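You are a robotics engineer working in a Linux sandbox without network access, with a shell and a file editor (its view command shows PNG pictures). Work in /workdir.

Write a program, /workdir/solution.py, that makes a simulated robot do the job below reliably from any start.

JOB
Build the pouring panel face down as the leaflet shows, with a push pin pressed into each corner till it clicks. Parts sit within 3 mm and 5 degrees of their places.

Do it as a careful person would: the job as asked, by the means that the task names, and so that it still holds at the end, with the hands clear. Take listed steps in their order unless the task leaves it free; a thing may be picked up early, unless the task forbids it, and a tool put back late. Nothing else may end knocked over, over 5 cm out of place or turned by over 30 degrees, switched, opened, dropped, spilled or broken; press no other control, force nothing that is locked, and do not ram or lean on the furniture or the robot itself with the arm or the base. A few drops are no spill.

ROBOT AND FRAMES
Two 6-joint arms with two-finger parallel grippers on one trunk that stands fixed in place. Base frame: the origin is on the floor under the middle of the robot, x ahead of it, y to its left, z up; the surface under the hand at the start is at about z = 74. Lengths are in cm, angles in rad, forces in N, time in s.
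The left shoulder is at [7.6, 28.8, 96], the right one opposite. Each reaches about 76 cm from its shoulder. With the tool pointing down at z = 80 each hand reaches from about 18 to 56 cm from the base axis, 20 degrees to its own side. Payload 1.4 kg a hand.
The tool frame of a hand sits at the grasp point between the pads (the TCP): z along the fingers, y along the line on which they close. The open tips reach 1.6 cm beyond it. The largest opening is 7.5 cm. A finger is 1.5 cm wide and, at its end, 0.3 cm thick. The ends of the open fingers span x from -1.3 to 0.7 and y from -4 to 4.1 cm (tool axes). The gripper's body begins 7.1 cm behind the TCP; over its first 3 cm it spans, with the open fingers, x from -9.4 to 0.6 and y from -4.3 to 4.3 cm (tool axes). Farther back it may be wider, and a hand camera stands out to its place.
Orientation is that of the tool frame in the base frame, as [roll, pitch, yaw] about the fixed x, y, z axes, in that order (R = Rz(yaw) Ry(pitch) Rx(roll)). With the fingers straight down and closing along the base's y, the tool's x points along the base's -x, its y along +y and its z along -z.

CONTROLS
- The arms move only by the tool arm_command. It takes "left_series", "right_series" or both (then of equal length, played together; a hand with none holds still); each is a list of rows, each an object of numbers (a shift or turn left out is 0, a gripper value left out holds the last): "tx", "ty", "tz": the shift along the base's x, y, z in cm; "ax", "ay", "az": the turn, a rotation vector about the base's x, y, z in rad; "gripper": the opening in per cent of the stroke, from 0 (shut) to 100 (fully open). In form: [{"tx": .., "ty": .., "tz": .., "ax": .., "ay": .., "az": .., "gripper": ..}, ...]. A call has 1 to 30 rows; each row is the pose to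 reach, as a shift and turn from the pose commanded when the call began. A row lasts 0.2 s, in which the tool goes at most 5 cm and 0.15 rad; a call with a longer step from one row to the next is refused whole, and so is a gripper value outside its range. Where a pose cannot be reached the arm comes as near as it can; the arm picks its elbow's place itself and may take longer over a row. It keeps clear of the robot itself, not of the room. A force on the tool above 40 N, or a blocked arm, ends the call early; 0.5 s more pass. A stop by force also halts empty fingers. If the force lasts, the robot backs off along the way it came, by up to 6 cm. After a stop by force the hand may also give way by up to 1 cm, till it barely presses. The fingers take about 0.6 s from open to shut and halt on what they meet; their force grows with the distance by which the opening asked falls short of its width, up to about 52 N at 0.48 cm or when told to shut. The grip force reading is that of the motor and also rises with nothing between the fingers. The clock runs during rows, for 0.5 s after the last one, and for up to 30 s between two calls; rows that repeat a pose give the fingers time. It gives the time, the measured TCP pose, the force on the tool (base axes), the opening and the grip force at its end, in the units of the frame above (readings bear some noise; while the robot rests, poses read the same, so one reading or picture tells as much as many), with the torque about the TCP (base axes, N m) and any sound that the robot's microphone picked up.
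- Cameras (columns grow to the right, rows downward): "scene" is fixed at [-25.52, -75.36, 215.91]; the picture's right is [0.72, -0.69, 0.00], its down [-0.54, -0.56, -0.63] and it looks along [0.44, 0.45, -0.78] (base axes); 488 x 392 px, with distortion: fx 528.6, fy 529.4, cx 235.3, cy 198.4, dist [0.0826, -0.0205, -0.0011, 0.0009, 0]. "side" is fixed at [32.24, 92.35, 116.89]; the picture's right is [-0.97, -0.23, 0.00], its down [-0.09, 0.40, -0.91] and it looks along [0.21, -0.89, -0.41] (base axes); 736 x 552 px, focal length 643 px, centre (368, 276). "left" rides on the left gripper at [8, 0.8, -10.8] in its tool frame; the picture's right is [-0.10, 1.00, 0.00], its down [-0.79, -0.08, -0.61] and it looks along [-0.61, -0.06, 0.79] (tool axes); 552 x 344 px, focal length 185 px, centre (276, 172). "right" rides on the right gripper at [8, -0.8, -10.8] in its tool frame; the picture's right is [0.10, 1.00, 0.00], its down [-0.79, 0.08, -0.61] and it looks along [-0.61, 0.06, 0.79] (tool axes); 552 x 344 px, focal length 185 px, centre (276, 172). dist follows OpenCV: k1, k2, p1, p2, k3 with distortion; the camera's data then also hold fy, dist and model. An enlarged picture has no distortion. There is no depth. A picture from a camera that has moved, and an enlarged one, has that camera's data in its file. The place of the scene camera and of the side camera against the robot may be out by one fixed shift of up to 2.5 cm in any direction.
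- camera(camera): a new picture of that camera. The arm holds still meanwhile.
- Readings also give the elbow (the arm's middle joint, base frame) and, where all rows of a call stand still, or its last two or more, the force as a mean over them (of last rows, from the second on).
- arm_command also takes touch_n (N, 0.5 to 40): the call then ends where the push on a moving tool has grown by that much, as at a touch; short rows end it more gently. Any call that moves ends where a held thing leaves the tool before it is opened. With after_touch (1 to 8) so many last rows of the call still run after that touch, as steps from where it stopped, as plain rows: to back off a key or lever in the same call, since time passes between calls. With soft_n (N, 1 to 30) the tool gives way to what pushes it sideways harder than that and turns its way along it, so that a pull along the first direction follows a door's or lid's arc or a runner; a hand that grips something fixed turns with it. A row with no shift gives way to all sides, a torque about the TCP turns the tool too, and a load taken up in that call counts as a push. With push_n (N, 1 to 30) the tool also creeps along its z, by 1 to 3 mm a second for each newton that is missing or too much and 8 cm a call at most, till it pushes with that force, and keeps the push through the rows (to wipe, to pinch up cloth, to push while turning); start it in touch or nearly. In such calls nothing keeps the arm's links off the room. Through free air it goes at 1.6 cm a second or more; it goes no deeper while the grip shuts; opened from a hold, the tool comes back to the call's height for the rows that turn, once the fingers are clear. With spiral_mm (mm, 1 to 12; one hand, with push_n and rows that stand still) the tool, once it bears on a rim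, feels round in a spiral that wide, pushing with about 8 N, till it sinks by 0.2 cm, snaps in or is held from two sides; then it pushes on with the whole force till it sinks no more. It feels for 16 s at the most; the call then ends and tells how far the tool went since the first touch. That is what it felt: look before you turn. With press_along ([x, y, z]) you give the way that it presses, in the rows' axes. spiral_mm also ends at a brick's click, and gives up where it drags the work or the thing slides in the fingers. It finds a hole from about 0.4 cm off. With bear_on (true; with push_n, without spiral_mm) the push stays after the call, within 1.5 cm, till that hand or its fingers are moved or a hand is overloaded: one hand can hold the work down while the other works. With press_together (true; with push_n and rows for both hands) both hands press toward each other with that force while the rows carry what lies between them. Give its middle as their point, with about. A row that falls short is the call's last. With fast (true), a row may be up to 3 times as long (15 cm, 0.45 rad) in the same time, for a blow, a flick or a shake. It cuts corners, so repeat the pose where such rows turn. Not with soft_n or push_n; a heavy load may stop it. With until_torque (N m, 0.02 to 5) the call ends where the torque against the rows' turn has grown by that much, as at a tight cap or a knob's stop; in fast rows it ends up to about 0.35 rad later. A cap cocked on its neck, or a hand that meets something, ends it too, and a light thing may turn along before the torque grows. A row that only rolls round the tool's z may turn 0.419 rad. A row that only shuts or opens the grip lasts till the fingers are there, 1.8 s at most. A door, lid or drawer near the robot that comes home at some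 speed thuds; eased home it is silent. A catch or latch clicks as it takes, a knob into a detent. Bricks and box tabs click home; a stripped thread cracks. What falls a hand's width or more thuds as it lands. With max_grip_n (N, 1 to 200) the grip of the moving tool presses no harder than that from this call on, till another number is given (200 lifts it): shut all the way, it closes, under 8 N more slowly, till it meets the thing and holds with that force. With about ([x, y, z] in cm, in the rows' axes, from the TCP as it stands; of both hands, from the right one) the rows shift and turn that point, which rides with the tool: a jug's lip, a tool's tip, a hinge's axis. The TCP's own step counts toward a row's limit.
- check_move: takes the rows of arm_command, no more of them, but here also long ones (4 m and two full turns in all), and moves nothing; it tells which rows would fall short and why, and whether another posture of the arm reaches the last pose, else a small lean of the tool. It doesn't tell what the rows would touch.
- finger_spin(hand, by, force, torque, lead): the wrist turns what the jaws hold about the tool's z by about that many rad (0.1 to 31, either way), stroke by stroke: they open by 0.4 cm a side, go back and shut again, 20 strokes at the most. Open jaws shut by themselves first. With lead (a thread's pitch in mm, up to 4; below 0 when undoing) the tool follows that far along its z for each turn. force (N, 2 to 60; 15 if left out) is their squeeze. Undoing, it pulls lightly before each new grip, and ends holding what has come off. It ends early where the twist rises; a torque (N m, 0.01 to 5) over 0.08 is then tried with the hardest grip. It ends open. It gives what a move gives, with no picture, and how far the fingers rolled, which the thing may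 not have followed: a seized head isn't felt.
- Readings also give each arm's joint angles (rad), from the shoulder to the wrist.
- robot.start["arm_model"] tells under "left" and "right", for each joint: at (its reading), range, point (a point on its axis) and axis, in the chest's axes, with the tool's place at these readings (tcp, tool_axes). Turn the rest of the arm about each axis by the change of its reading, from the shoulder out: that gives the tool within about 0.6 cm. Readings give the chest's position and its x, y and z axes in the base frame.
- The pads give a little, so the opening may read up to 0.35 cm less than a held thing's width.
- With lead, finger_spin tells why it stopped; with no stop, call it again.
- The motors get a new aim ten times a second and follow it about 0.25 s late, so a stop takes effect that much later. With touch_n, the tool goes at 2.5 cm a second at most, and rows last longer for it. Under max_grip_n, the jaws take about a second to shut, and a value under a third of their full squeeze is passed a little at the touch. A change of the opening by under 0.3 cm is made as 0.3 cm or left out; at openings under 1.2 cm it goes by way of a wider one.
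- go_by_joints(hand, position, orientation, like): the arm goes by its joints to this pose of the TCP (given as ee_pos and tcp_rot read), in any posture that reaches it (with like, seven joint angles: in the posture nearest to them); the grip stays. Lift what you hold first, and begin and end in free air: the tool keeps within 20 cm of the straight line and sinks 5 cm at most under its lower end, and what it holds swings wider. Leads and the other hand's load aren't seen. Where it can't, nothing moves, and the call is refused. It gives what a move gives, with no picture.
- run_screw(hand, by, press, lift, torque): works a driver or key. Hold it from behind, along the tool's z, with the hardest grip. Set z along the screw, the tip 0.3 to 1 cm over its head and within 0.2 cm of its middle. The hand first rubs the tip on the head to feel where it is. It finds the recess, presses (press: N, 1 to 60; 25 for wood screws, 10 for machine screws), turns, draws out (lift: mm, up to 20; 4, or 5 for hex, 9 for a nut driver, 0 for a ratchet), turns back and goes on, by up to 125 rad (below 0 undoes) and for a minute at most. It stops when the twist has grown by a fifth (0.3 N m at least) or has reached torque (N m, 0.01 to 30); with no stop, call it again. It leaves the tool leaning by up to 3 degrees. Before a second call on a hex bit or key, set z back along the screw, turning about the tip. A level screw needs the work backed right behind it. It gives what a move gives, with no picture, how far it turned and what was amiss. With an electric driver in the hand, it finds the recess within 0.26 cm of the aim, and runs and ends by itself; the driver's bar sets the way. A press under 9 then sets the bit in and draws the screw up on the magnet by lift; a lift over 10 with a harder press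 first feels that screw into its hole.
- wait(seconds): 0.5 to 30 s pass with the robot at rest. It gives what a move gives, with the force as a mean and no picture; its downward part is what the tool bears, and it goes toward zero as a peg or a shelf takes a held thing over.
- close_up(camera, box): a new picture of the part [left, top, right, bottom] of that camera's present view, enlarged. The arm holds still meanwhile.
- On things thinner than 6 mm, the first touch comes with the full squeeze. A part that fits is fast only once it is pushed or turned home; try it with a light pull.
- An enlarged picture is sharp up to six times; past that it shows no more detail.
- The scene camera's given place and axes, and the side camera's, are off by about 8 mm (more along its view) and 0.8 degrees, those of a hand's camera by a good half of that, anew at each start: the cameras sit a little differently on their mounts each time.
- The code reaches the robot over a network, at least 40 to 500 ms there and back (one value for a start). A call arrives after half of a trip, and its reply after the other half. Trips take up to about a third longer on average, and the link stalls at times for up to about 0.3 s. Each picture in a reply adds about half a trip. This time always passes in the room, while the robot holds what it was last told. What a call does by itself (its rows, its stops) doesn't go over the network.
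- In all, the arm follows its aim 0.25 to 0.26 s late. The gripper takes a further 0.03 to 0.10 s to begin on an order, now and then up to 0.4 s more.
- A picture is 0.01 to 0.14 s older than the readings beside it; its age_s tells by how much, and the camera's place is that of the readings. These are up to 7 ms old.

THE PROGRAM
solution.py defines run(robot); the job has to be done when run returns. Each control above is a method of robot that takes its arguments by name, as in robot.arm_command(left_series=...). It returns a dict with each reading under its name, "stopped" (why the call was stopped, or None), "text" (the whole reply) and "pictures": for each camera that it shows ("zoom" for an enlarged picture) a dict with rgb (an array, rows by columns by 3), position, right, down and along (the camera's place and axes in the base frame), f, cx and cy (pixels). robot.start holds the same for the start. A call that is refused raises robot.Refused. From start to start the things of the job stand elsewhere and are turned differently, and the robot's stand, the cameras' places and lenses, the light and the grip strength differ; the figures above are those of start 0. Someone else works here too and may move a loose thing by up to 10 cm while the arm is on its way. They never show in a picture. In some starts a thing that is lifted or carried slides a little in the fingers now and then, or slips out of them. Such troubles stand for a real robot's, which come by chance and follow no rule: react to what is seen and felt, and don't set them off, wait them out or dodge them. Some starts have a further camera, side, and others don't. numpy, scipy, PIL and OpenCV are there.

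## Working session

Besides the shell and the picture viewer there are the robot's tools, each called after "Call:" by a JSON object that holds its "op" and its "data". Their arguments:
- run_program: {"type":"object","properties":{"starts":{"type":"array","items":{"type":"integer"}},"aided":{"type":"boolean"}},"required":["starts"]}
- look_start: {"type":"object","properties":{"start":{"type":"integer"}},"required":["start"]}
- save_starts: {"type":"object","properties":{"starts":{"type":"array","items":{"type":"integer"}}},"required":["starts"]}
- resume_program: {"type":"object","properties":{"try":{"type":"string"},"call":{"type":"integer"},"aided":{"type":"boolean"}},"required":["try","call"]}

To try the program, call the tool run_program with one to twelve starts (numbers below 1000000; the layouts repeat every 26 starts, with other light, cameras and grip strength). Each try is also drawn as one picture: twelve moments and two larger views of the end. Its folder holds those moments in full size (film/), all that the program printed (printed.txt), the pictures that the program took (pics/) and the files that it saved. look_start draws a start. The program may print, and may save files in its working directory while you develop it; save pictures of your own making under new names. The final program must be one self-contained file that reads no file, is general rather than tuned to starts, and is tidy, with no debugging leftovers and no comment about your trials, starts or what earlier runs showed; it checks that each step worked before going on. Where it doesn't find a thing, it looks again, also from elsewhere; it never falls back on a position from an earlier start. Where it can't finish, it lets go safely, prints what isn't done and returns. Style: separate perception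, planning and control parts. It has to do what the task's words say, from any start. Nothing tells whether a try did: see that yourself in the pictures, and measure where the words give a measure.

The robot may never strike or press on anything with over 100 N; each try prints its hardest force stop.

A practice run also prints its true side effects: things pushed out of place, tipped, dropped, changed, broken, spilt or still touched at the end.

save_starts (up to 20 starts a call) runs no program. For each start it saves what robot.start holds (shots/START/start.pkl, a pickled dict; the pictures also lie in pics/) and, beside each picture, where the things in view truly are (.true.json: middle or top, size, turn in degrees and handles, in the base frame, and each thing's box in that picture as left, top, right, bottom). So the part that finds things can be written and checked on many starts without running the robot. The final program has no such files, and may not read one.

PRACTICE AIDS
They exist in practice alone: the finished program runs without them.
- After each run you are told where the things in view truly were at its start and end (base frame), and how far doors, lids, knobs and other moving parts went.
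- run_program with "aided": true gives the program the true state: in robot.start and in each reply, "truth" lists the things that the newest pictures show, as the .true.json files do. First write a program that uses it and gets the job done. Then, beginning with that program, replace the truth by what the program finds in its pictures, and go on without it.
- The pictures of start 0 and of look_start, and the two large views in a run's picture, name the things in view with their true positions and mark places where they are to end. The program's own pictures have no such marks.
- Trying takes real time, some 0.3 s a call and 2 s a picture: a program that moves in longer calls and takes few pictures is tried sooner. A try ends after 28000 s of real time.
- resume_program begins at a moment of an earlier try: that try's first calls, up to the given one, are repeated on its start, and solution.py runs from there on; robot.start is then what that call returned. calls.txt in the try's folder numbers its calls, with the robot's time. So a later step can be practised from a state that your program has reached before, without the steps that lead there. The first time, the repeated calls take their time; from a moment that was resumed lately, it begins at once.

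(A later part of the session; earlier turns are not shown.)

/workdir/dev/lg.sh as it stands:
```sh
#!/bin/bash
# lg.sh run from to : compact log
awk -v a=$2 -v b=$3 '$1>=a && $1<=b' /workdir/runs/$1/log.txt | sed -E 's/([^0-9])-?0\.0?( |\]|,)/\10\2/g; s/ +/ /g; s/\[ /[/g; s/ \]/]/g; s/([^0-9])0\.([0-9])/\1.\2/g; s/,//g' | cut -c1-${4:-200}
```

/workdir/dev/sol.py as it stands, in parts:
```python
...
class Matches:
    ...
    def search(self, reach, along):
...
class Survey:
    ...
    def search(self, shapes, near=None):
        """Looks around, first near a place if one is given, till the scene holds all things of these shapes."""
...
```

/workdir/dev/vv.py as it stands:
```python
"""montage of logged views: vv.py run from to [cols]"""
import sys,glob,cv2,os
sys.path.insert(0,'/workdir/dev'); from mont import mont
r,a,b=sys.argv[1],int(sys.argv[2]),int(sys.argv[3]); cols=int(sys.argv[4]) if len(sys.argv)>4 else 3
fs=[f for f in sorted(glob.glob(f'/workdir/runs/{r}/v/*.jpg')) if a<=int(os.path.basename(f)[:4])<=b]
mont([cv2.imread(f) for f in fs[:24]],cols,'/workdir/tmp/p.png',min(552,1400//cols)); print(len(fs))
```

Call:
{"op": "run_program", "data": {"starts": [129,136,140,142,144,146,148,150,131,137,138,151]}}

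```text
start 129: the program ran to its end; ended at 1602 s after 1061 calls; force stops 0; side effects: none; picture: runs/046_start129/film.png
truly, at the start (base frame, cm): long bar middle [30.4, 28.3, 75.0], turned 98.0 degrees; short bar middle [30.8, -3.5, 75.0], turned 75.0 degrees; long bar middle [47.8, 39.0, 75.0], turned 163.0 degrees; short bar middle [36.4, -30.7, 75.0], turned -83.0 degrees; corner block middle [69.4, 44.6, 74.9], turned 39.0 degrees; corner block middle [64.5, 27.6, 74.9], turned -113.0 degrees; corner block middle [44.7, -10.2, 74.9], turned -151.0 degrees; corner block middle [51.8, -20.1, 74.9], turned -110.0 degrees; blue push pin middle [64.8, 13.1, 75.2], turned -173.0 degrees; blue push pin middle [64.5, -27.3, 75.2], turned 168.0 degrees; blue push pin middle [56.7, -39.4, 75.2], turned -62.0 degrees; blue push pin middle [66.7, 3.6, 75.2], turned 124.0 degrees; birch panel middle [47.0, 12.0, 75.9], turned -90.0 degrees
truly, at the end (base frame, cm): long bar middle [36.2, 11.9, 75.9], turned 90.0 degrees; short bar middle [45.3, 23.4, 75.9], turned 180.0 degrees; long bar middle [54.2, 11.9, 75.9], turned 90.0 degrees; short bar middle [45.2, 0.4, 75.9], turned 0.0 degrees; corner block middle [52.6, 21.8, 76.4], turned 1.0 degrees; corner block middle [37.9, 21.8, 76.4], turned 90.0 degrees; corner block middle [52.6, 2.1, 76.4], turned -90.0 degrees; corner block middle [37.9, 2.0, 76.4], turned -180.0 degrees; blue push pin middle [54.2, 23.4, 78.4], turned 135.0 degrees; blue push pin middle [36.3, 23.5, 78.4], turned -153.0 degrees; blue push pin middle [36.3, 0.4, 78.4], turned -67.0 degrees; blue push pin middle [54.2, 0.4, 78.4], turned 161.0 degrees
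LEFT {} real 984 troubles []

start 136: the program ran to its end; ended at 1730 s after 1015 calls; force stops 0; side effects: none; picture: runs/046_start136/film.png
truly, at the start (base frame, cm): long bar middle [31.6, 60.3, 75.0], turned 78.0 degrees; short bar middle [32.7, -29.9, 75.0], turned 147.0 degrees; long bar middle [44.9, 38.4, 75.0], turned -23.0 degrees; short bar middle [40.7, -10.2, 75.0], turned 61.0 degrees; corner block middle [57.1, 59.2, 74.9], turned 114.0 degrees; corner block middle [22.4, 37.9, 74.9], turned 79.0 degrees; corner block middle [29.3, -6.5, 74.9], turned -178.0 degrees; corner block middle [47.3, -28.0, 74.9], turned 61.0 degrees; blue push pin middle [56.4, 3.8, 75.2], turned 71.0 degrees; blue push pin middle [55.8, 15.7, 75.2], turned 120.0 degrees; blue push pin middle [60.4, -13.9, 75.2], turned -166.0 degrees; blue push pin middle [55.1, -22.0, 75.2], turned 26.0 degrees; birch panel middle [37.0, 17.0, 75.9], turned -90.0 degrees; panel leaflet middle [71.7, 19.2, 87.3], turned -86.0 degrees
truly, at the end (base frame, cm): long bar middle [46.0, 17.0, 75.9], turned -90.0 degrees; short bar middle [37.1, 28.5, 75.9], turned -180.0 degrees; long bar middle [28.0, 17.0, 75.9], turned -90.0 degrees; short bar middle [37.0, 5.4, 75.9], turned 0.0 degrees; corner block middle [44.4, 7.0, 76.4], turned -90.0 degrees; corner block middle [29.6, 26.9, 76.4], turned 90.0 degrees; corner block middle [44.5, 26.9, 76.4], turned 0.0 degrees; corner block middle [29.7, 7.0, 76.4], turned 180.0 degrees; blue push pin middle [46.0, 28.5, 78.4], turned -151.0 degrees; blue push pin middle [28.1, 5.5, 78.4], turned 56.0 degrees; blue push pin middle [46.0, 5.5, 78.4], turned -156.0 degrees; blue push pin middle [28.1, 28.5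, 78.4], turned -107.0 degrees; birch panel middle [37.0, 17.0, 75.9], turned -90.0 degrees
LEFT {} real 979 troubles []

start 140: the program ran to its end; ended at 1790 s after 1067 calls; force stops 0; side effects: none; picture: runs/046_start140/film.png
truly, at the start (base frame, cm): long bar middle [47.8, 32.3, 75.0], turned 2.0 degrees; short bar middle [44.4, -5.8, 75.0], turned 8.0 degrees; long bar middle [46.7, 37.1, 75.0], turned 2.0 degrees; short bar middle [71.3, -18.9, 75.0], turned 122.0 degrees; corner block middle [41.4, 44.5, 74.9], turned 34.0 degrees; corner block middle [53.4, 44.0, 74.9], turned 33.0 degrees; corner block middle [35.2, -23.1, 74.9], turned 142.0 degrees; corner block middle [56.3, -37.2, 74.9], turned -102.0 degrees; blue push pin middle [58.5, -10.2, 75.4], turned 119.0 degrees; blue push pin middle [63.9, 14.4, 75.2], turned 152.0 degrees; blue push pin middle [51.3, -12.5, 75.2], turned -45.0 degrees; blue push pin middle [61.9, 5.0, 75.2], turned 55.0 degrees; birch panel middle [47.0, 12.0, 75.9], turned -90.0 degrees
truly, at the end (base frame, cm): long bar middle [35.0, 12.1, 75.9], turned -90.0 degrees; short bar middle [44.1, 0.7, 75.9], turned 1.0 degrees; long bar middle [53.0, 12.3, 75.9], turned -90.0 degrees; short bar middle [44.0, 23.7, 75.9], turned -179.0 degrees; corner block middle [51.3, 22.2, 76.4], turned 1.0 degrees; corner block middle [36.6, 22.0, 76.4], turned 90.0 degrees; corner block middle [36.8, 2.2, 76.4], turned -179.0 degrees; corner block middle [51.5, 2.4, 76.4], turned -90.0 degrees; blue push pin middle [35.0, 23.6, 78.4], turned -146.0 degrees; blue push pin middle [52.9, 23.8, 78.4], turned -141.0 degrees; blue push pin middle [35.2, 0.7, 78.4], turned -75.0 degrees; blue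 push pin middle [53.1, 0.8, 78.4], turned 167.0 degrees
LEFT {} real 990 troubles []

start 142: the program ran to its end; ended at 1639 s after 1085 calls; force stops 0; side effects: none; picture: runs/046_start142/film.png
truly, at the start (base frame, cm): long bar middle [59.2, 52.2, 75.0], turned 3.0 degrees; short bar middle [42.0, -2.3, 75.0], turned 19.0 degrees; long bar middle [45.6, 43.5, 75.0], turned -4.0 degrees; short bar middle [56.1, -33.9, 75.0], turned -150.0 degrees; corner block middle [47.1, 36.3, 74.9], turned 170.0 degrees; corner block middle [45.6, 66.3, 74.9], turned -144.0 degrees; corner block middle [50.8, -11.6, 74.9], turned 170.0 degrees; corner block middle [49.0, -21.7, 74.9], turned 134.0 degrees; blue push pin middle [68.0, 2.3, 75.2], turned -166.0 degrees; blue push pin middle [65.6, -8.0, 75.2], turned 1.0 degrees; blue push pin middle [31.9, -18.0, 75.2], turned -165.0 degrees; blue push pin middle [77.6, -16.7, 75.2], turned -40.0 degrees; birch panel middle [47.0, 17.0, 75.9], turned -90.0 degrees
truly, at the end (base frame, cm): long bar middle [37.5, 17.6, 75.9], turned -92.0 degrees; short bar middle [46.9, 28.8, 75.9], turned -2.0 degrees; long bar middle [55.5, 16.9, 75.9], turned -92.0 degrees; short bar middle [46.1, 5.8, 75.9], turned 178.0 degrees; corner block middle [53.6, 7.1, 76.4], turned -92.0 degrees; corner block middle [54.2, 26.9, 76.4], turned -2.0 degrees; corner block middle [38.8, 7.6, 76.4], turned 178.0 degrees; corner block middle [39.5, 27.5, 76.4], turned 89.0 degrees; blue push pin middle [55.1, 5.5, 78.4], turned 128.0 degrees; blue push pin middle [37.2, 6.1, 78.4], turned -123.0 degrees; blue push pin middle [38.0, 29.1, 78.4], turned -135.0 degrees; blue push pin middle [55.9, 28.5, 78.4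], turned 176.0 degrees
LEFT {} real 993 troubles ['460:the fingers do not get down to t', '473:the fingers do not get down to t']

start 144: the program ran to its end; ended at 3240 s after 1763 calls; force stops 0; side effects: pp pin1 on the floor; picture: runs/046_start144/film.png
truly, at the start (base frame, cm): long bar middle [50.1, 27.7, 75.0], turned -1.0 degrees; short bar middle [44.7, -13.5, 75.0], turned -2.0 degrees; long bar middle [50.7, 34.5, 75.0], turned 7.0 degrees; short bar middle [42.6, -18.8, 75.0], turned -5.0 degrees; corner block middle [33.8, 44.5, 74.9], turned -125.0 degrees; corner block middle [48.2, 48.3, 74.9], turned -136.0 degrees; corner block middle [41.3, -29.2, 74.9], turned -93.0 degrees; corner block middle [77.2, -13.9, 74.9], turned 55.0 degrees; blue push pin middle [73.2, -26.2, 75.2], turned -5.0 degrees; blue push pin middle [54.3, -41.6, 75.2], turned -110.0 degrees; blue push pin middle [52.1, -25.9, 75.2], turned -36.0 degrees; blue push pin middle [65.2, -10.5, 75.2], turned -131.0 degrees; birch panel middle [47.0, 7.0, 75.9], turned -90.0 degrees
truly, at the end (base frame, cm): long bar middle [54.8, 7.0, 75.9], turned -89.0 degrees; short bar middle [45.4, 18.3, 75.9], turned 1.0 degrees; long bar middle [36.8, 6.5, 75.9], turned 91.0 degrees; short bar middle [46.1, -4.8, 75.9], turned 1.0 degrees; corner block middle [38.7, -3.3, 76.4], turned -179.0 degrees; corner block middle [38.2, 16.5, 76.4], turned 91.0 degrees; corner block middle [53.4, -2.9, 76.4], turned -89.0 degrees; corner block middle [52.8, 16.8, 76.4], turned 1.0 degrees; blue push pin middle [55.0, -4.5, 78.4], turned 95.0 degrees; blue push pin middle [42.4, 29.6, 1.2], turned 103.0 degrees; blue push pin middle [37.1, -5.0, 78.4],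 turned -89.0 degrees; blue push pin middle [54.4, 18.5, 78.4], turned -160.0 degrees
LEFT {'push pin': 1} real 1977 troubles ['351:the panel is not where it was', '357:the panel is not where it was', '1232:a push pin is not to be seen on ', '1235:a push pin is not where it was', '1328:there is no way for a push pin', '1411:there is no way for a push pin', '1500:there is no way for a push pin', '1589:there is no way for a push pin', '1674:there is no way for a push pin', '1762:there is no way for a push pin']

start 146: the program ran to its end; ended at 1292 s after 928 calls; force stops 0; side effects: none; picture: runs/046_start146/film.png
truly, at the start (base frame, cm): long bar middle [42.1, 26.5, 75.0], turned -179.0 degrees; short bar middle [37.2, -13.1, 75.0], turned -11.0 degrees; long bar middle [62.8, 16.6, 75.0], turned -92.0 degrees; short bar middle [39.5, -25.3, 75.0], turned 2.0 degrees; corner block middle [44.2, 34.8, 74.9], turned -97.0 degrees; corner block middle [34.2, 47.8, 74.9], turned 55.0 degrees; corner block middle [51.8, -39.1, 74.9], turned 6.0 degrees; corner block middle [40.1, -33.0, 74.9], turned 46.0 degrees; blue push pin middle [52.6, -26.4, 75.2], turned 75.0 degrees; blue push pin middle [66.2, -30.5, 75.2], turned -134.0 degrees; blue push pin middle [56.3, -46.2, 75.2], turned -54.0 degrees; blue push pin middle [54.7, -9.9, 75.2], turned -97.0 degrees; birch panel middle [42.0, 7.0, 75.9], turned -90.0 degrees
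truly, at the end (base frame, cm): long bar middle [51.1, 7.0, 75.9], turned 90.0 degrees; short bar middle [42.1, -4.5, 75.9], turned 0.0 degrees; long bar middle [33.2, 7.0, 75.9], turned -90.0 degrees; short bar middle [42.1, 18.5, 75.9], turned 0.0 degrees; corner block middle [49.5, -2.9, 76.4], turned -90.0 degrees; corner block middle [49.5, 16.9, 76.4], turned 0.0 degrees; corner block middle [34.8, 16.9, 76.4], turned 90.0 degrees; corner block middle [34.8, -2.9, 76.4], turned 180.0 degrees; blue push pin middle [33.2, -4.5, 78.4], turned 155.0 degrees; blue push pin middle [51.1, 18.5, 78.4], turned -160.0 degrees; blue push pin middle [51.1, -4.5, 78.4], turned 170.0 degrees; blue push pin middle [33.2, 18.5, 78.4], turned -128.0 degrees
LEFT {} real 824 troubles ['500:a push pin is not where it was', '689:a push pin is not where it was', '696:a push pin is not where it was']

start 148: the program ran to its end; ended at 1202 s after 913 calls; force stops 0; side effects: none; picture: runs/046_start148/film.png
truly, at the start (base frame, cm): long bar middle [60.7, 18.8, 75.0], turned -97.0 degrees; short bar middle [41.0, -8.9, 75.0], turned -1.0 degrees; long bar middle [53.3, 46.4, 75.0], turned -130.0 degrees; short bar middle [40.0, -32.7, 75.0], turned 177.0 degrees; corner block middle [38.2, 39.8, 74.9], turned 27.0 degrees; corner block middle [38.9, 60.1, 74.9], turned 83.0 degrees; corner block middle [36.6, -22.9, 74.9], turned -78.0 degrees; corner block middle [47.4, -16.9, 74.9], turned 77.0 degrees; blue push pin middle [25.5, -10.1, 75.2], turned -159.0 degrees; blue push pin middle [61.0, 1.9, 75.2], turned -134.0 degrees; blue push pin middle [55.7, -32.6, 75.2], turned -118.0 degrees; blue push pin middle [34.2, -15.6, 75.2],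 turned -110.0 degrees; birch panel middle [42.0, 12.0, 75.9], turned -90.0 degrees
truly, at the end (base frame, cm): long bar middle [33.1, 12.1, 75.9], turned -90.0 degrees; short bar middle [42.0, 0.5, 75.9], turned 0.0 degrees; long bar middle [51.1, 12.0, 75.9], turned 90.0 degrees; short bar middle [42.2, 23.6, 75.9], turned 0.0 degrees; corner block middle [49.5, 21.9, 76.4], turned 0.0 degrees; corner block middle [49.4, 2.1, 76.4], turned -90.0 degrees; corner block middle [34.8, 22.0, 76.4], turned 90.0 degrees; corner block middle [34.7, 2.1, 76.4], turned 180.0 degrees; blue push pin middle [33.1, 0.5, 78.4], turned -97.0 degrees; blue push pin middle [51.1, 23.5, 78.4], turned -145.0 degrees; blue push pin middle [33.1, 23.6, 78.4], turned -125.0 degrees; blue push pin middle [51.0, 0.5, 78.4], turned 171.0 degrees
LEFT {} real 805 troubles []

start 150: the program ran to its end; ended at 1364 s after 1045 calls; force stops 0; side effects: none; picture: runs/046_start150/film.png
truly, at the start (base frame, cm): long bar middle [47.6, 28.4, 75.0], turned -9.0 degrees; short bar middle [47.3, -13.9, 75.0], turned 1.0 degrees; long bar middle [58.4, 36.6, 75.0], turned 175.0 degrees; short bar middle [50.6, -19.4, 75.0], turned 5.0 degrees; corner block middle [53.9, 51.7, 74.9], turned 38.0 degrees; corner block middle [44.6, 47.5, 74.9], turned 25.0 degrees; corner block middle [39.0, -26.5, 74.9], turned 88.0 degrees; corner block middle [76.8, -25.3, 74.9], turned 89.0 degrees; blue push pin middle [55.9, -28.1, 75.2], turned -103.0 degrees; blue push pin middle [66.6, 13.4, 75.2], turned 1.0 degrees; blue push pin middle [59.0, -41.7, 75.2], turned -51.0 degrees; blue push pin middle [42.0, -37.5, 75.2], turned -137.0 degrees
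truly, at the end (base frame, cm): long bar middle [56.9, 7.0, 75.9], turned -90.0 degrees; short bar middle [48.0, -4.5, 75.9], turned 0.0 degrees; long bar middle [39.0, 7.0, 75.9], turned 90.0 degrees; short bar middle [47.9, 18.5, 75.9], turned -180.0 degrees; corner block middle [55.2, 17.0, 76.4], turned 0.0 degrees; corner block middle [55.4, -2.9, 76.4], turned -90.0 degrees; corner block middle [40.6, -2.9, 76.4], turned -180.0 degrees; corner block middle [40.5, 17.0, 76.4], turned 90.0 degrees; blue push pin middle [39.1, -4.4, 78.4], turned -173.0 degrees; blue push pin middle [56.9, -4.4, 78.4], turned 135.0 degrees; blue push pin middle [39.0, 18.6, 78.4], turned -167.0 degrees; blue push pin middle [56.9, 18.6, 78.4], turned -142.0 degrees
LEFT {} real 883 troubles []

start 131: the program ran to its end; ended at 1478 s after 870 calls; force stops 0; side effects: none; picture: runs/046_start131/film.png
truly, at the start (base frame, cm): long bar middle [48.4, 22.4, 75.0], turned -1.0 degrees; short bar middle [46.9, -17.4, 75.0], turned 0.0 degrees; long bar middle [51.5, 27.5, 75.0], turned 4.0 degrees; short bar middle [45.7, -40.9, 75.0], turned 173.0 degrees; corner block middle [33.3, 48.3, 74.9], turned 162.0 degrees; corner block middle [42.6, 38.5, 74.9], turned 29.0 degrees; corner block middle [36.9, -29.2, 74.9], turned -94.0 degrees; corner block middle [46.3, -23.4, 74.9], turned 91.0 degrees; blue push pin middle [64.7, -9.6, 75.2], turned 160.0 degrees; blue push pin middle [32.0, -20.0, 75.2], turned 172.0 degrees; blue push pin middle [55.0, -26.6, 75.2], turned -48.0 degrees; blue push pin middle [65.9, -35.0, 75.2], turned 6.0 degrees; birch panel middle [47.0, 2.0, 75.9], turned -90.0 degrees
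truly, at the end (base frame, cm): long bar middle [56.0, 2.0, 75.9], turned -90.0 degrees; short bar middle [47.0, -9.5, 75.9], turned 0.0 degrees; long bar middle [38.0, 2.1, 75.9], turned -90.0 degrees; short bar middle [47.0, 13.6, 75.9], turned -180.0 degrees; corner block middle [54.3, 12.0, 76.4], turned 0.0 degrees; corner block middle [39.6, 11.9, 76.4], turned 90.0 degrees; corner block middle [54.4, -7.9, 76.4], turned -91.0 degrees; corner block middle [39.6, -7.9, 76.4], turned 180.0 degrees; blue push pin middle [56.0, -9.4, 78.4], turned 72.0 degrees; blue push pin middle [38.1, -9.4, 78.4], turned -106.0 degrees; blue push pin middle [38.0, 13.6, 78.4], turned 150.0 degrees; blue push pin middle [56.0, 13.6, 78.4], turned -72.0 degrees
LEFT {} real 872 troubles []

start 137: the program ran to its end; ended at 1439 s after 1064 calls; force stops 0; side effects: none; picture: runs/046_start137/film.png
truly, at the start (base frame, cm): long bar middle [40.6, 32.5, 75.0], turned -177.0 degrees; short bar middle [32.9, -9.5, 75.0], turned 1.0 degrees; long bar middle [37.5, 42.7, 75.0], turned -11.0 degrees; short bar middle [34.5, -14.8, 75.0], turned -1.0 degrees; corner block middle [29.5, 54.5, 74.9], turned 65.0 degrees; corner block middle [39.5, 54.9, 74.9], turned -14.0 degrees; corner block middle [37.6, -31.3, 74.9], turned -41.0 degrees; corner block middle [24.2, -21.0, 74.9], turned -94.0 degrees; blue push pin middle [40.3, -4.4, 75.3], turned -38.0 degrees; blue push pin middle [57.0, 1.9, 75.2], turned -94.0 degrees; blue push pin middle [52.2, 12.4, 75.2], turned -137.0 degrees; blue push pin middle [55.9, -17.5, 75.2], turned -120.0 degrees; birch panel middle [37.0, 12.0, 75.9], turned -90.0 degrees
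truly, at the end (base frame, cm): long bar middle [45.9, 12.0, 75.9], turned 90.0 degrees; short bar middle [36.9, 23.6, 75.9], turned 0.0 degrees; long bar middle [27.9, 12.1, 75.9], turned -90.0 degrees; short bar middle [36.9, 0.5, 75.9], turned 0.0 degrees; corner block middle [44.3, 21.9, 76.4], turned 0.0 degrees; corner block middle [44.2, 2.2, 76.4], turned -92.0 degrees; corner block middle [29.6, 21.9, 76.4], turned 90.0 degrees; corner block middle [29.5, 2.1, 76.4], turned 180.0 degrees; blue push pin middle [27.9, 23.5, 78.4], turned -95.0 degrees; blue push pin middle [45.8, 23.5, 78.4], turned -158.0 degrees; blue push pin middle [45.8, 0.5, 78.4], turned -133.0 degrees; blue push pin middle [27.9, 0.5, 78.4], turned -23.0 degrees
LEFT {} real 910 troubles ['460:a corner block does not sit righ', '746:a push pin does not sit right']

start 138: the program ran to its end; ended at 1297 s after 857 calls; force stops 0; side effects: none; picture: runs/046_start138/film.png
truly, at the start (base frame, cm): long bar middle [50.2, 34.1, 75.0], turned -2.0 degrees; short bar middle [60.3, 9.4, 75.0], turned -95.0 degrees; long bar middle [24.0, 44.7, 75.0], turned -86.0 degrees; short bar middle [41.9, -16.9, 75.0], turned -1.0 degrees; corner block middle [41.3, 43.1, 74.9], turned -98.0 degrees; corner block middle [61.5, 44.6, 74.9], turned 57.0 degrees; corner block middle [50.0, -10.0, 74.9], turned -95.0 degrees; corner block middle [29.0, -34.1, 74.9], turned -101.0 degrees; blue push pin middle [25.1, -2.6, 75.2], turned -126.0 degrees; blue push pin middle [63.2, -22.3, 75.2], turned 9.0 degrees; blue push pin middle [45.2, -34.8, 75.2], turned 178.0 degrees; blue push pin middle [26.1, -8.5, 75.2], turned 76.0 degrees; birch panel middle [42.0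, 12.0, 75.9], turned -90.0 degrees
truly, at the end (base frame, cm): long bar middle [51.1, 12.1, 75.9], turned -90.0 degrees; short bar middle [42.1, 23.6, 75.9], turned 0.0 degrees; long bar middle [33.1, 12.1, 75.9], turned 90.0 degrees; short bar middle [42.0, 0.5, 75.9], turned 0.0 degrees; corner block middle [49.4, 2.1, 76.4], turned -90.0 degrees; corner block middle [49.5, 22.0, 76.4], turned -1.0 degrees; corner block middle [34.7, 2.1, 76.4], turned -180.0 degrees; corner block middle [34.7, 22.0, 76.4], turned 89.0 degrees; blue push pin middle [33.1, 0.5, 78.4], turned -77.0 degrees; blue push pin middle [51.0, 0.5, 78.4], turned -128.0 degrees; blue push pin middle [51.1, 23.5, 78.4], turned -168.0 degrees; blue push pin middle [33.1, 23.6, 78.4], turned -165.0 degrees
LEFT {} real 810 troubles []

start 151: the program ran to its end; ended at 1266 s after 908 calls; force stops 0; side effects: none; picture: runs/046_start151/film.png
truly, at the start (base frame, cm): long bar middle [42.2, 28.3, 75.0], turned -2.0 degrees; short bar middle [30.8, -7.5, 75.0], turned 89.0 degrees; long bar middle [53.2, 45.1, 75.0], turned 91.0 degrees; short bar middle [46.7, -16.1, 75.0], turned 154.0 degrees; corner block middle [37.5, 36.2, 74.9], turned 55.0 degrees; corner block middle [61.9, 34.3, 74.9], turned 64.0 degrees; corner block middle [34.0, -28.6, 74.9], turned -93.0 degrees; corner block middle [55.4, -37.7, 74.9], turned 28.0 degrees; blue push pin middle [67.6, -20.4, 75.2], turned -22.0 degrees; blue push pin middle [68.3, -28.5, 75.2], turned 169.0 degrees; blue push pin middle [43.2, -33.4, 75.2], turned -85.0 degrees; blue push pin middle [45.9, -26.0, 75.2], turned -158.0 degrees; birch panel middle [47.0, 7.0, 75.9], turned -90.0 degrees
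truly, at the end (base frame, cm): long bar middle [37.9, 7.1, 75.9], turned -90.0 degrees; short bar middle [46.8, -4.4, 75.9], turned 0.0 degrees; long bar middle [55.9, 7.1, 75.9], turned -90.0 degrees; short bar middle [46.9, 18.7, 75.9], turned 180.0 degrees; corner block middle [54.3, 17.1, 76.4], turned 0.0 degrees; corner block middle [39.6, 17.1, 76.4], turned 90.0 degrees; corner block middle [54.2, -2.8, 76.4], turned -90.0 degrees; corner block middle [39.5, -2.8, 76.4], turned -180.0 degrees; blue push pin middle [55.8, -4.4, 78.4], turned 119.0 degrees; blue push pin middle [55.8, 18.6, 78.4], turned -152.0 degrees; blue push pin middle [38.0, 18.6, 78.4], turned -172.0 degrees; blue push pin middle [37.9, -4.4, 78.4], turned 155.0 degrees
LEFT {} real 847 troubles []
```

```bash
cd /workdir && dev/lg.sh 046_start144 1150 1245 190; python3 dev/vv.py 046_start144 1190 1236
```

```text
1150 confirm .99 moved [-.07 -.12 .02 0 .02 0]
1152 confirm 1.02 moved [-.02 -.02 -.02 0 0 0]
1168 grip 1.86 of 2.0 miss [-.04 .01 -.2] z [.24 -.01 -.97] y [.06 1. 0]
1170 load .79/.79/.80 all .79 gap 1.86 slip [-.1 .01 -.04 0 -.01 .01] 
1170 lay push pin right cost 4.6 from [55. -42. 80.] to [45. -12. 75.] relay True q [.37 .79 1.64 .65 1.31 -1.11]
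1172 load .78/.79 all .78 gap 1.86 slip [0 -0 -0 0 -0 0] 
1180 pick push pin right cost 1.9 from [45. -13. 75.] to [38. 18. 77.] relay False q [1.2 1.01 1.24 .33 2.48 .88]
1183 confirm 1.05 moved [.02 -.17 -.03 -.02 0 0]
1185 confirm 1.04 moved [-.01 .02 -.05 0 0 0]
1197 grip 1.84 of 2.0 miss [.08 -.06 .02] z [.05 .56 -.83] y [1. -.09 0]
1199 load .87/.87/.79 all .87 gap 1.84 slip [.09 .04 .07 0 -.03 0] 
1199 mount push pin right cost 1.9 from [45. -13. 80.] to [38. 18. 77.] relay False q [1.19 1.01 1.22 .38 2.45 .89]
1202 load .79/.79 all .85 gap 1.84 slip [-.04 .01 .07 0 -.01 0] panel [-.01 -.17 -.02]
1205 load .78/.79 all .87 gap 1.84 slip [-.01 .01 .02 0 .01 0] panel [-.06 -.06 -.01]
1219 entry [[-.11 -.04 1.37]] joint 1 way [-.13 -.33 -1.] aside [0 -0 0]
1224 plunged [[-.16 -.05 1.18]]
1226 down [[-.04 .08 1.07]]
1227 load .80/.78 all .84 gap 1.84 slip [-.01 0 .03 0 0 0] panel [-.1 .13 0]
1227 seen [[.12 -.02 1.05]]
1230 ! thud thud | None
1232 inspect .00 all .68 off [[0 -.01 .53]] tilt [-.04 -.07]
1232 inspect .03 all .70 off [[.03 -.1 1.38]] tilt [.02 .09]
1232 TROUBLE a push pin is not to be seen on its seat
1235 inspect .00 all .55 off [[-.01 0 .1]] tilt [-.06 .04]
1235 inspect .00 all .55 off [[0 .07 .22]] tilt [-.03 .02]
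1235 TROUBLE a push pin is not where it was
1238 look 0 right [27. -3. 96.] 2 2 4 3 1
1242 look 1 right [29. 10. 94.] 2 2 4 3 1
8
```

View /workdir/tmp/p.png

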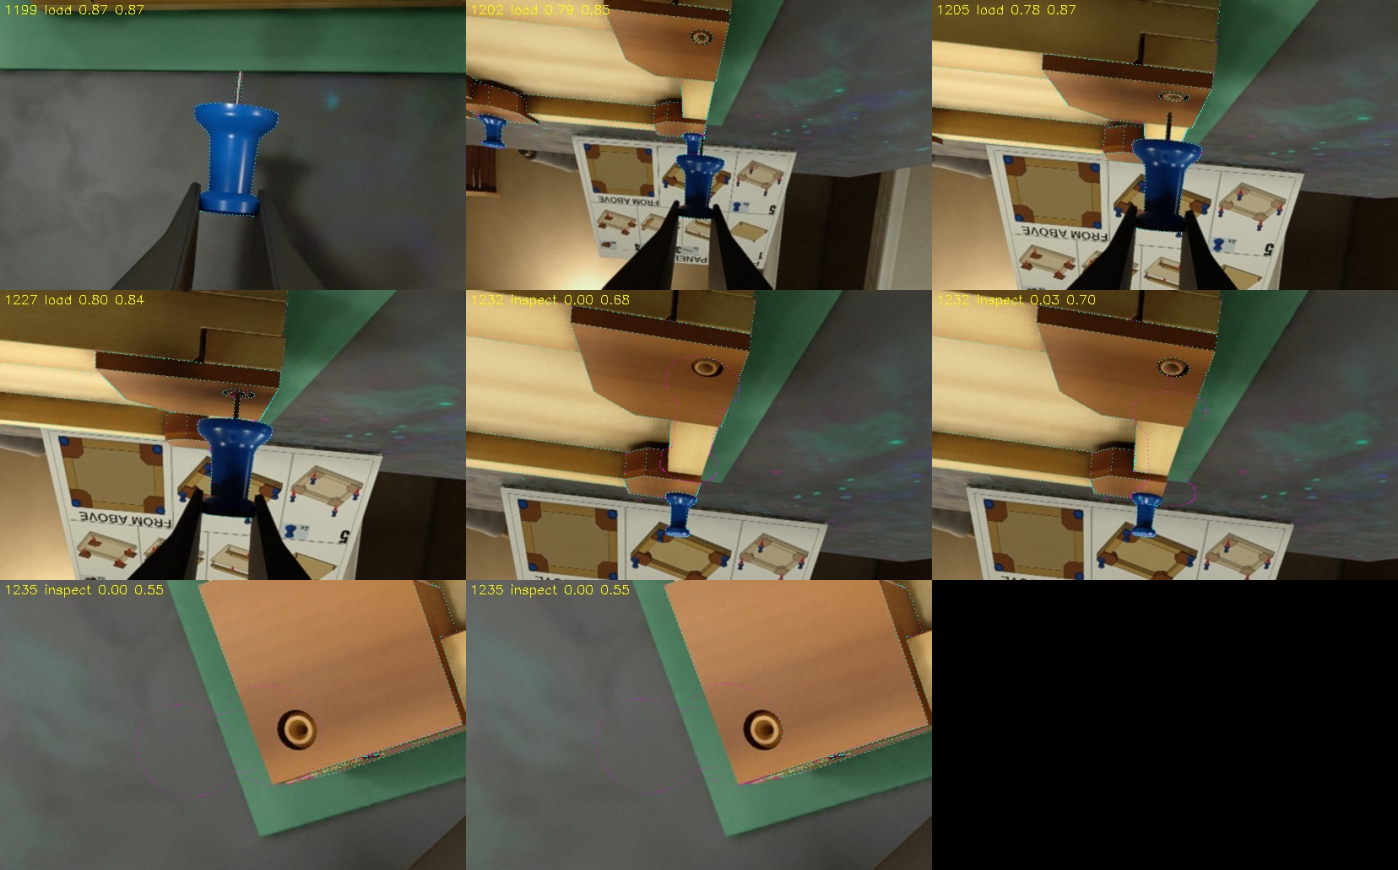

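```bash
cd /workdir && ls runs/046_start144/pics | grep -E '^(1205|1227|1206|1228)'; python3 - <<'E'
import re,glob,json
import numpy as np
rows=[]
for f in sorted(glob.glob('runs/04[0-6]_start*/log.txt')):
    cur=None
    for l in open(f):
        if re.search(r' (pick|mount|lay|press|rake|draw|review) ',l) or 'TROUBLE' in l:
            if cur and cur[1]: rows.append(cur+[l.strip()[:60] if 'TROUBLE' in l else ''])
            cur=[f.split('/')[1]+':'+l.split()[0],[]] if 'mount push pin' in l else None
        elif cur is not None:
            m=re.search(r'(entry|seen|plunged|inspect|down).*?\[\[(.*?)\]\]',l)
            if m:
                v=[float(x) for x in m.group(2).replace(',',' ').split()]
                cur[1].append((m.group(1),v))
print(len(rows))
last=[]
for name,seq,tr in rows:
    seen=[v for k,v in seq if k=='seen']
    n=sum(k=='entry' for k,v in seq)
    if seen: last.append(seen[-1][2])
    if (seen and seen[-1][2]>0.99) or tr or n>1 or len(seen)>1:
        s=''
        for k,v in seq:
            if k=='entry': s+=' |'
            if k=='seen': s+=' %.2f/%.2f'%(np.hypot(*v[:2]),v[2])
            if k=='plunged': s+=' p%.2f'%v[2]
            if k=='inspect': s+=' i%.2f/%.2f'%(np.hypot(*v[:2]),v[2])
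        print(name[:3],name[9:],s,tr[-28:])
h,e=np.histogram(last,np.arange(.6,1.3,.03)); print(dict(zip(e.round(2).tolist(),h.tolist())))
E
```

```text
186
040 1:603  | p0.94 0.17/1.00 i0.05/0.99 i0.08/1.01 i0.09/0.01 
040 12:646  | p1.11 0.11/1.00 i0.06/1.00 i0.04/1.02 i0.01/-0.01 
040 12:872  | p0.91 0.08/0.92 i0.06/0.91 i0.06/0.88 i0.05/-0.02 ere is no way for a push pin
040 13:824  | p1.27 | p0.94 0.08/1.01 i0.04/1.10 i0.02/1.12 i0.02/0.09 
040 19:1051  | p1.15 0.27/1.31 | p1.12 0.11/1.27 | p1.02 0.12/1.23 ot to be seen in the fingers
040 19:1106  | p1.08 ot to be seen in the fingers
040 20:900  | p1.20 0.52/0.96 | p0.89 0.04/0.95 i0.06/0.91 i0.05/0.99 i0.05/0.07 
040 22:777  | p1.09 0.04/1.08 0.03/0.92 i0.05/0.91 i0.04/0.93 i0.04/0.05 
040 4:994  | p0.97 0.53/0.98 | p0.94 0.00/1.00 i0.04/0.98 i0.07/0.90 i0.04/-0.03 
041 28:679  | p0.99 ot to be seen in the fingers
041 28:823  | p0.95 ot to be seen in the fingers
041 28:877  | p0.91 0.34/0.96 | p0.99 0.09/0.84 i0.02/0.90 i0.07/0.80 i0.06/-0.04 
041 28:980  | p1.18 0.42/1.24 | p0.89 0.19/0.84 i0.04/0.83 i0.02/0.88 i0.01/0.08 
041 29:768  | p1.20 0.33/0.96 | p0.83 0.31/0.91 | p0.93 0.15/0.95 i0.08/1.03 i0.10/1.02 i0.02/0.09 
041 29:903  | p1.11 0.04/1.07 0.03/1.06 0.02/1.02 i0.03/1.00 i0.05/0.98 i0.01/0.05 
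041 36:914  | p1.24 | p1.12 0.28/1.23 | p0.92 0.05/1.05 i0.05/1.06 i0.06/0.97 i0.05/-0.03 
041 38:879  | p1.25 | p0.91 0.04/0.97 i0.09/0.99 i0.08/0.93 i0.03/0.11 
041 40:897  | p1.26 | p0.94 0.14/1.00 i0.07/1.03 i0.06/1.09 i0.05/0.03 
041 41:847  | p0.90 0.43/0.86 | p0.85 0.10/1.00 i0.03/1.00 i0.04/1.03 i0.05/0.04 
041 45:1369  | p1.18 0.48/1.12 | p1.00 0.21/0.98 i0.01/0.99 i0.05/0.89 i0.05/-0.01 
041 69:1032  | p0.93 0.03/0.84 i0.05/0.81 i0.08/0.82 i0.10/0.03 ere is no way for a push pin
042 57:933  | p1.16 0.40/0.85 | p0.94 0.04/0.88 i0.03/0.87 i0.06/0.80 i0.04/-0.04 
042 67:806  | p1.40 | p1.00 0.07/0.95 i0.06/0.97 i0.06/0.96 i0.04/0.06 
042 67:908  | p0.98 0.08/1.00 i0.03/0.99 i0.09/0.92 i0.08/-0.01 
042 70:1368  | p0.62 0.14/0.47 i0.01/0.83 i0.60/-0.03  push pin does not sit right
042 70:1424  | p1.17 0.45/1.24 | p0.93 0.04/0.82 i0.05/0.84 i0.07/0.85 i0.07/0.06 
043 78:948  | p1.25 | p1.03 0.12/1.03 i0.07/1.01 i0.03/0.95 i0.06/0.06 
043 85:646  | p0.95 0.21/0.95 i0.05/0.75 i0.50/0.64  push pin does not sit right
043 87:921  | p0.99 0.11/1.02 i0.07/1.04 i0.08/1.13 i0.06/0.14 
043 91:971  | p1.50 | p1.44 | p0.93 0.06/1.01 i0.06/1.07 i0.04/1.14 i0.04/0.12 
043 98:1084  | p1.18 0.12/1.03 i0.09/1.01 i0.05/1.02 i0.05/0.04 
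044 100:946  | p0.96 0.22/0.96 i0.04/0.67 i0.21/0.63 s not to be seen on its seat
044 100:1041  | p1.09 0.39/1.23 | p1.01 0.43/0.88 | p0.88 0.22/0.87 i0.06/0.76 i0.29/0.68 i0.04/0.82 i0.03/0.13 
044 103:919  | p0.98 0.10/0.93 i0.09/0.90 i0.04/0.87 i0.04/0.03 ere is no way for a push pin
044 107:762  | p1.18 0.20/1.00 i0.06/1.00 i0.08/0.87 i0.06/-0.06 
044 110:643  | p0.89 0.14/0.90 i0.04/0.92 i0.04/0.85 i0.04/-0.01 ere is no way for a push pin
044 115:744  | p1.10 0.23/1.16 0.26/1.18 | p1.02 0.13/1.19 0.37/0.99 | p1.04 0.16/0.88 i0.14/0.58 i0.08/1.18 i0.56/0.54  push pin does not sit right
044 123:1016  | p1.28 | p0.83 0.51/0.54 | p0.86 0.10/0.98 i0.07/1.06 i0.06/1.00 i0.06/-0.01 
044 123:1292  | p0.95 0.18/0.94 i0.00/0.91 i0.19/0.99 s not to be seen on its seat
046 137:704  | p1.04 0.48/1.05 | p0.73 0.12/0.76 i0.07/0.61 i0.05/0.84 i0.57/0.57  push pin does not sit right
046 137:763  | p0.89 0.30/0.86 | p0.86 0.28/0.95 | p0.90 0.21/0.97 i0.05/0.88 i0.05/0.99 i0.04/0.08 
046 138:566  | p1.10 0.04/1.02 i0.02/1.01 i0.04/0.97 i0.03/0.00 
046 144:958  | p1.32 | p0.89 0.12/0.92 i0.04/1.03 i0.01/1.01 i0.04/0.07 
046 144:1199  | p1.18 0.12/1.05 i0.01/0.53 i0.10/1.38 s not to be seen on its seat
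046 151:648  | p1.09 0.02/1.04 i0.02/1.03 i0.06/1.01 i0.04/0.01 
{0.6: 0, 0.63: 0, 0.66: 0, 0.69: 0, 0.72: 0, 0.75: 1, 0.78: 1, 0.81: 9, 0.84: 16, 0.87: 30, 0.9: 39, 0.93: 40, 0.96: 28, 0.99: 12, 1.02: 5, 1.05: 0, 1.08: 0, 1.11: 0, 1.14: 0, 1.17: 0, 1.2: 1, 1.23: 0, 1.26: 0}
```

```bash
cd /workdir && ls runs/046_start144/ runs/046_start144/pics | head -20; cat dev/vm.py | head -30; dev/lg.sh 046_start137 704 750 170; dev/lg.sh 044_start123 1292 1330 170;  dev/lg.sh 044_start100 946 978 170
```

```text
runs/046_start144/:
audit.txt
calls.txt
film
film.png
log.txt
pics
printed.txt
replies.pkl
solution.py
st
start.pkl
v

runs/046_start144/pics:
000_left.json
000_left.png
000_right.json
000_right.png
000_scene.json
"""montage of logged views from several runs: vm.py cols run:from:to ..."""
import sys,glob,cv2,os
sys.path.insert(0,'/workdir/dev'); from mont import mont
cols=int(sys.argv[1]); fs=[]
for spec in sys.argv[2:]:
    r,a,b=spec.split(':'); fs+=[f for f in sorted(glob.glob(f'/workdir/runs/{r}/v/*.jpg')) if int(a)<=int(os.path.basename(f)[:4])<=int(b)]
mont([cv2.imread(f) for f in fs[:24]],cols,'/workdir/tmp/p.png',min(552,1400//cols)); print(len(fs))
 704 load .76/.76/.80 all .76 gap 1.91 slip [.12 -.49 -.05 .07 .05 -.16] 
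 704 mount push pin right cost .2 from [53. 11. 80.] to [46. -1. 77.] relay False q [.71 .66 2.31 -1.02 1.8 .42]
 707 load .74/.80 all .83 gap 1.91 slip [-.07 .01 .13 0 0 0] panel [.06 -.16 .02]
 710 load .68/.70 all .78 gap 1.91 slip [-.07 .02 .13 0 0 .01] panel [-.09 .11 .08]
 713 entry [[-.07 -.07 1.31]] joint 1 way [-.28 -.24 -1.] aside [0 -0 0]
 718 plunged [[0 .09 1.04]]
 720 down [[.21 .19 .96]]
 721 load .63/.66 all .78 gap 1.91 slip [-.18 .02 .22 0 -.01 .01] panel [-.17 .01 -.01]
 721 seen [[.45 .18 1.05]]
 725 load .66/.72 all .79 gap 1.91 slip [-.13 .02 .18 0 0 .01] panel [.13 .01 .11]
 732 entry [[-.29 -.08 1.42]] joint 1 way [-.28 -.23 -1.] aside [-.2 -.09 0]
 735 plunged [[-.25 -.23 .73]]
 737 down [[-.15 -.21 .69]]
 738 load .62/.63 all .76 gap 1.91 slip [-.17 .03 .22 -.01 -.01 .01] panel [-.03 -.04 -.1]
 738 seen [[-.04 -.11 .76]]
 743 inspect .73 all .78 off [[-.04 -.06 .61]] tilt [.23 .07]
 743 press
 743 right q [.64 1.04 .93 1.02 1.37 -.65] lean 10
 746 inspect .26 all .61 off [[-.05 -.02 .84]] tilt [-.04 -.08]
 746 inspect .78 all .70 off [[-.53 -.21 .57]] tilt [.28 .1]
 746 TROUBLE a push pin does not sit right
 746 pick push pin left cost .2 from [46. -1. 79.] to [46. -1. 77.] relay False q [.91 1.05 1.11 1.02 2.61 1.6]
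 749 confirm .90 moved [-.07 -.09 .05 0 0 -.01]
1292 load .90/.90/.90 all .90 gap 1.89 slip [-.03 .04 -.01 -.01 -.01 .02] 
1292 mount push pin right cost 1.9 from [43. -6. 80.] to [42. 5. 77.] relay False q [.52 .89 1.47 .56 .53 -1.25]
1296 load .80/.81 all .78 gap 1.89 slip [-.06 .01 .09 0 -.02 0] panel [-.14 -.05 .09]
1300 load .74/.75 all .79 gap 1.89 slip [-.02 0 .03 0 -.01 -.01] panel [-.04 .06 -.07]
1310 entry [[.01 .02 1.45]] joint 1 way [-.37 -.21 -1.] aside [0 -0 0]
1315 plunged [[-.05 0 .95]]
1316 down [[-.19 .15 .89]]
1317 load .76/.76 all .79 gap 1.89 slip [-.04 0 .06 .01 -.01 -.01] panel [-.12 .02 -.05]
1317 seen [[-.07 .17 .94]]
1322 inspect .01 all .61 off [[0 0 .91]] tilt [.01 .03]
1322 inspect .02 all .62 off [[.19 .01 .99]] tilt [-.02 -.01]
1322 TROUBLE a push pin is not to be seen on its seat
1325 inspect .00 all .71 off [[.01 0 -.11]] tilt [.05 -.02]
1325 inspect .01 all .68 off [[-.06 .25 .31]] tilt [-.03 0]
1325 TROUBLE a push pin is not where it was
1328 look 0 right [24. 1. 100.] 2 2 4 4 1
1328 pick push pin left cost 4.6 from [45. 6. 79.] to [47. 36. 75.] relay True q [-.3 .73 1.74 .61 1.66 1.39]
 946 load .66/.66/.67 all .66 gap 1.85 slip [.04 .05 .1 0 -.02 .01] 
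 946 mount push pin right cost .1 from [36. -27. 80.] to [57. -5. 77.] relay False q [.55 .78 1.82 -.48 1.88 .15]
 949 load .50/.62 all .77 gap 1.85 slip [-.08 .01 .13 .01 0 -.01] panel [-.02 -.12 -.05]
 952 load .60/.66 all .80 gap 1.85 slip [-.06 .02 .11 .01 0 -.01] panel [.04 .07 .02]
 962 entry [[-.08 -.06 1.34]] joint 1 way [-.28 -.17 -1.] aside [0 -0 0]
 967 plunged [[.09 -.03 .96]]
 969 down [[.07 -.02 .91]]
 970 load .57/.59 all .71 gap 1.85 slip [-.05 .02 .11 0 0 -.01] panel [-.08 -.05 -.03]
 970 seen [[.2 .08 .96]]
 975 inspect .46 all .69 off [[-.02 .04 .67]] tilt [.2 .03]
 975 inspect .46 all .69 off [[.19 .1 .63]] tilt [.21 .03]
 975 TROUBLE a push pin is not to be seen on its seat
 978 inspect .80 all .67 off [[.01 .06 .02]] tilt [0 -0]
 978 press
 978 right q [.44 1.12 .82 .77 1.37 -.45] lean 25
```

```bash
cd /workdir && python3 dev/vm.py 4 046_start137:710:746 044_start123:1300:1322 044_start100:970:978; python3 - <<'E'
import cv2,glob
f=sorted(glob.glob('/workdir/runs/046_start144/v/1227*'))[0]
im=cv2.imread(f); print(im.shape)
h,w=im.shape[:2]
c=im[int(h*.2):int(h*.62),int(w*.35):int(w*.68)]
cv2.imwrite('/workdir/tmp/q.png',cv2.resize(c,None,fx=4,fy=4,interpolation=cv2.INTER_CUBIC))
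E
```

```text
15
(344, 552, 3)
```

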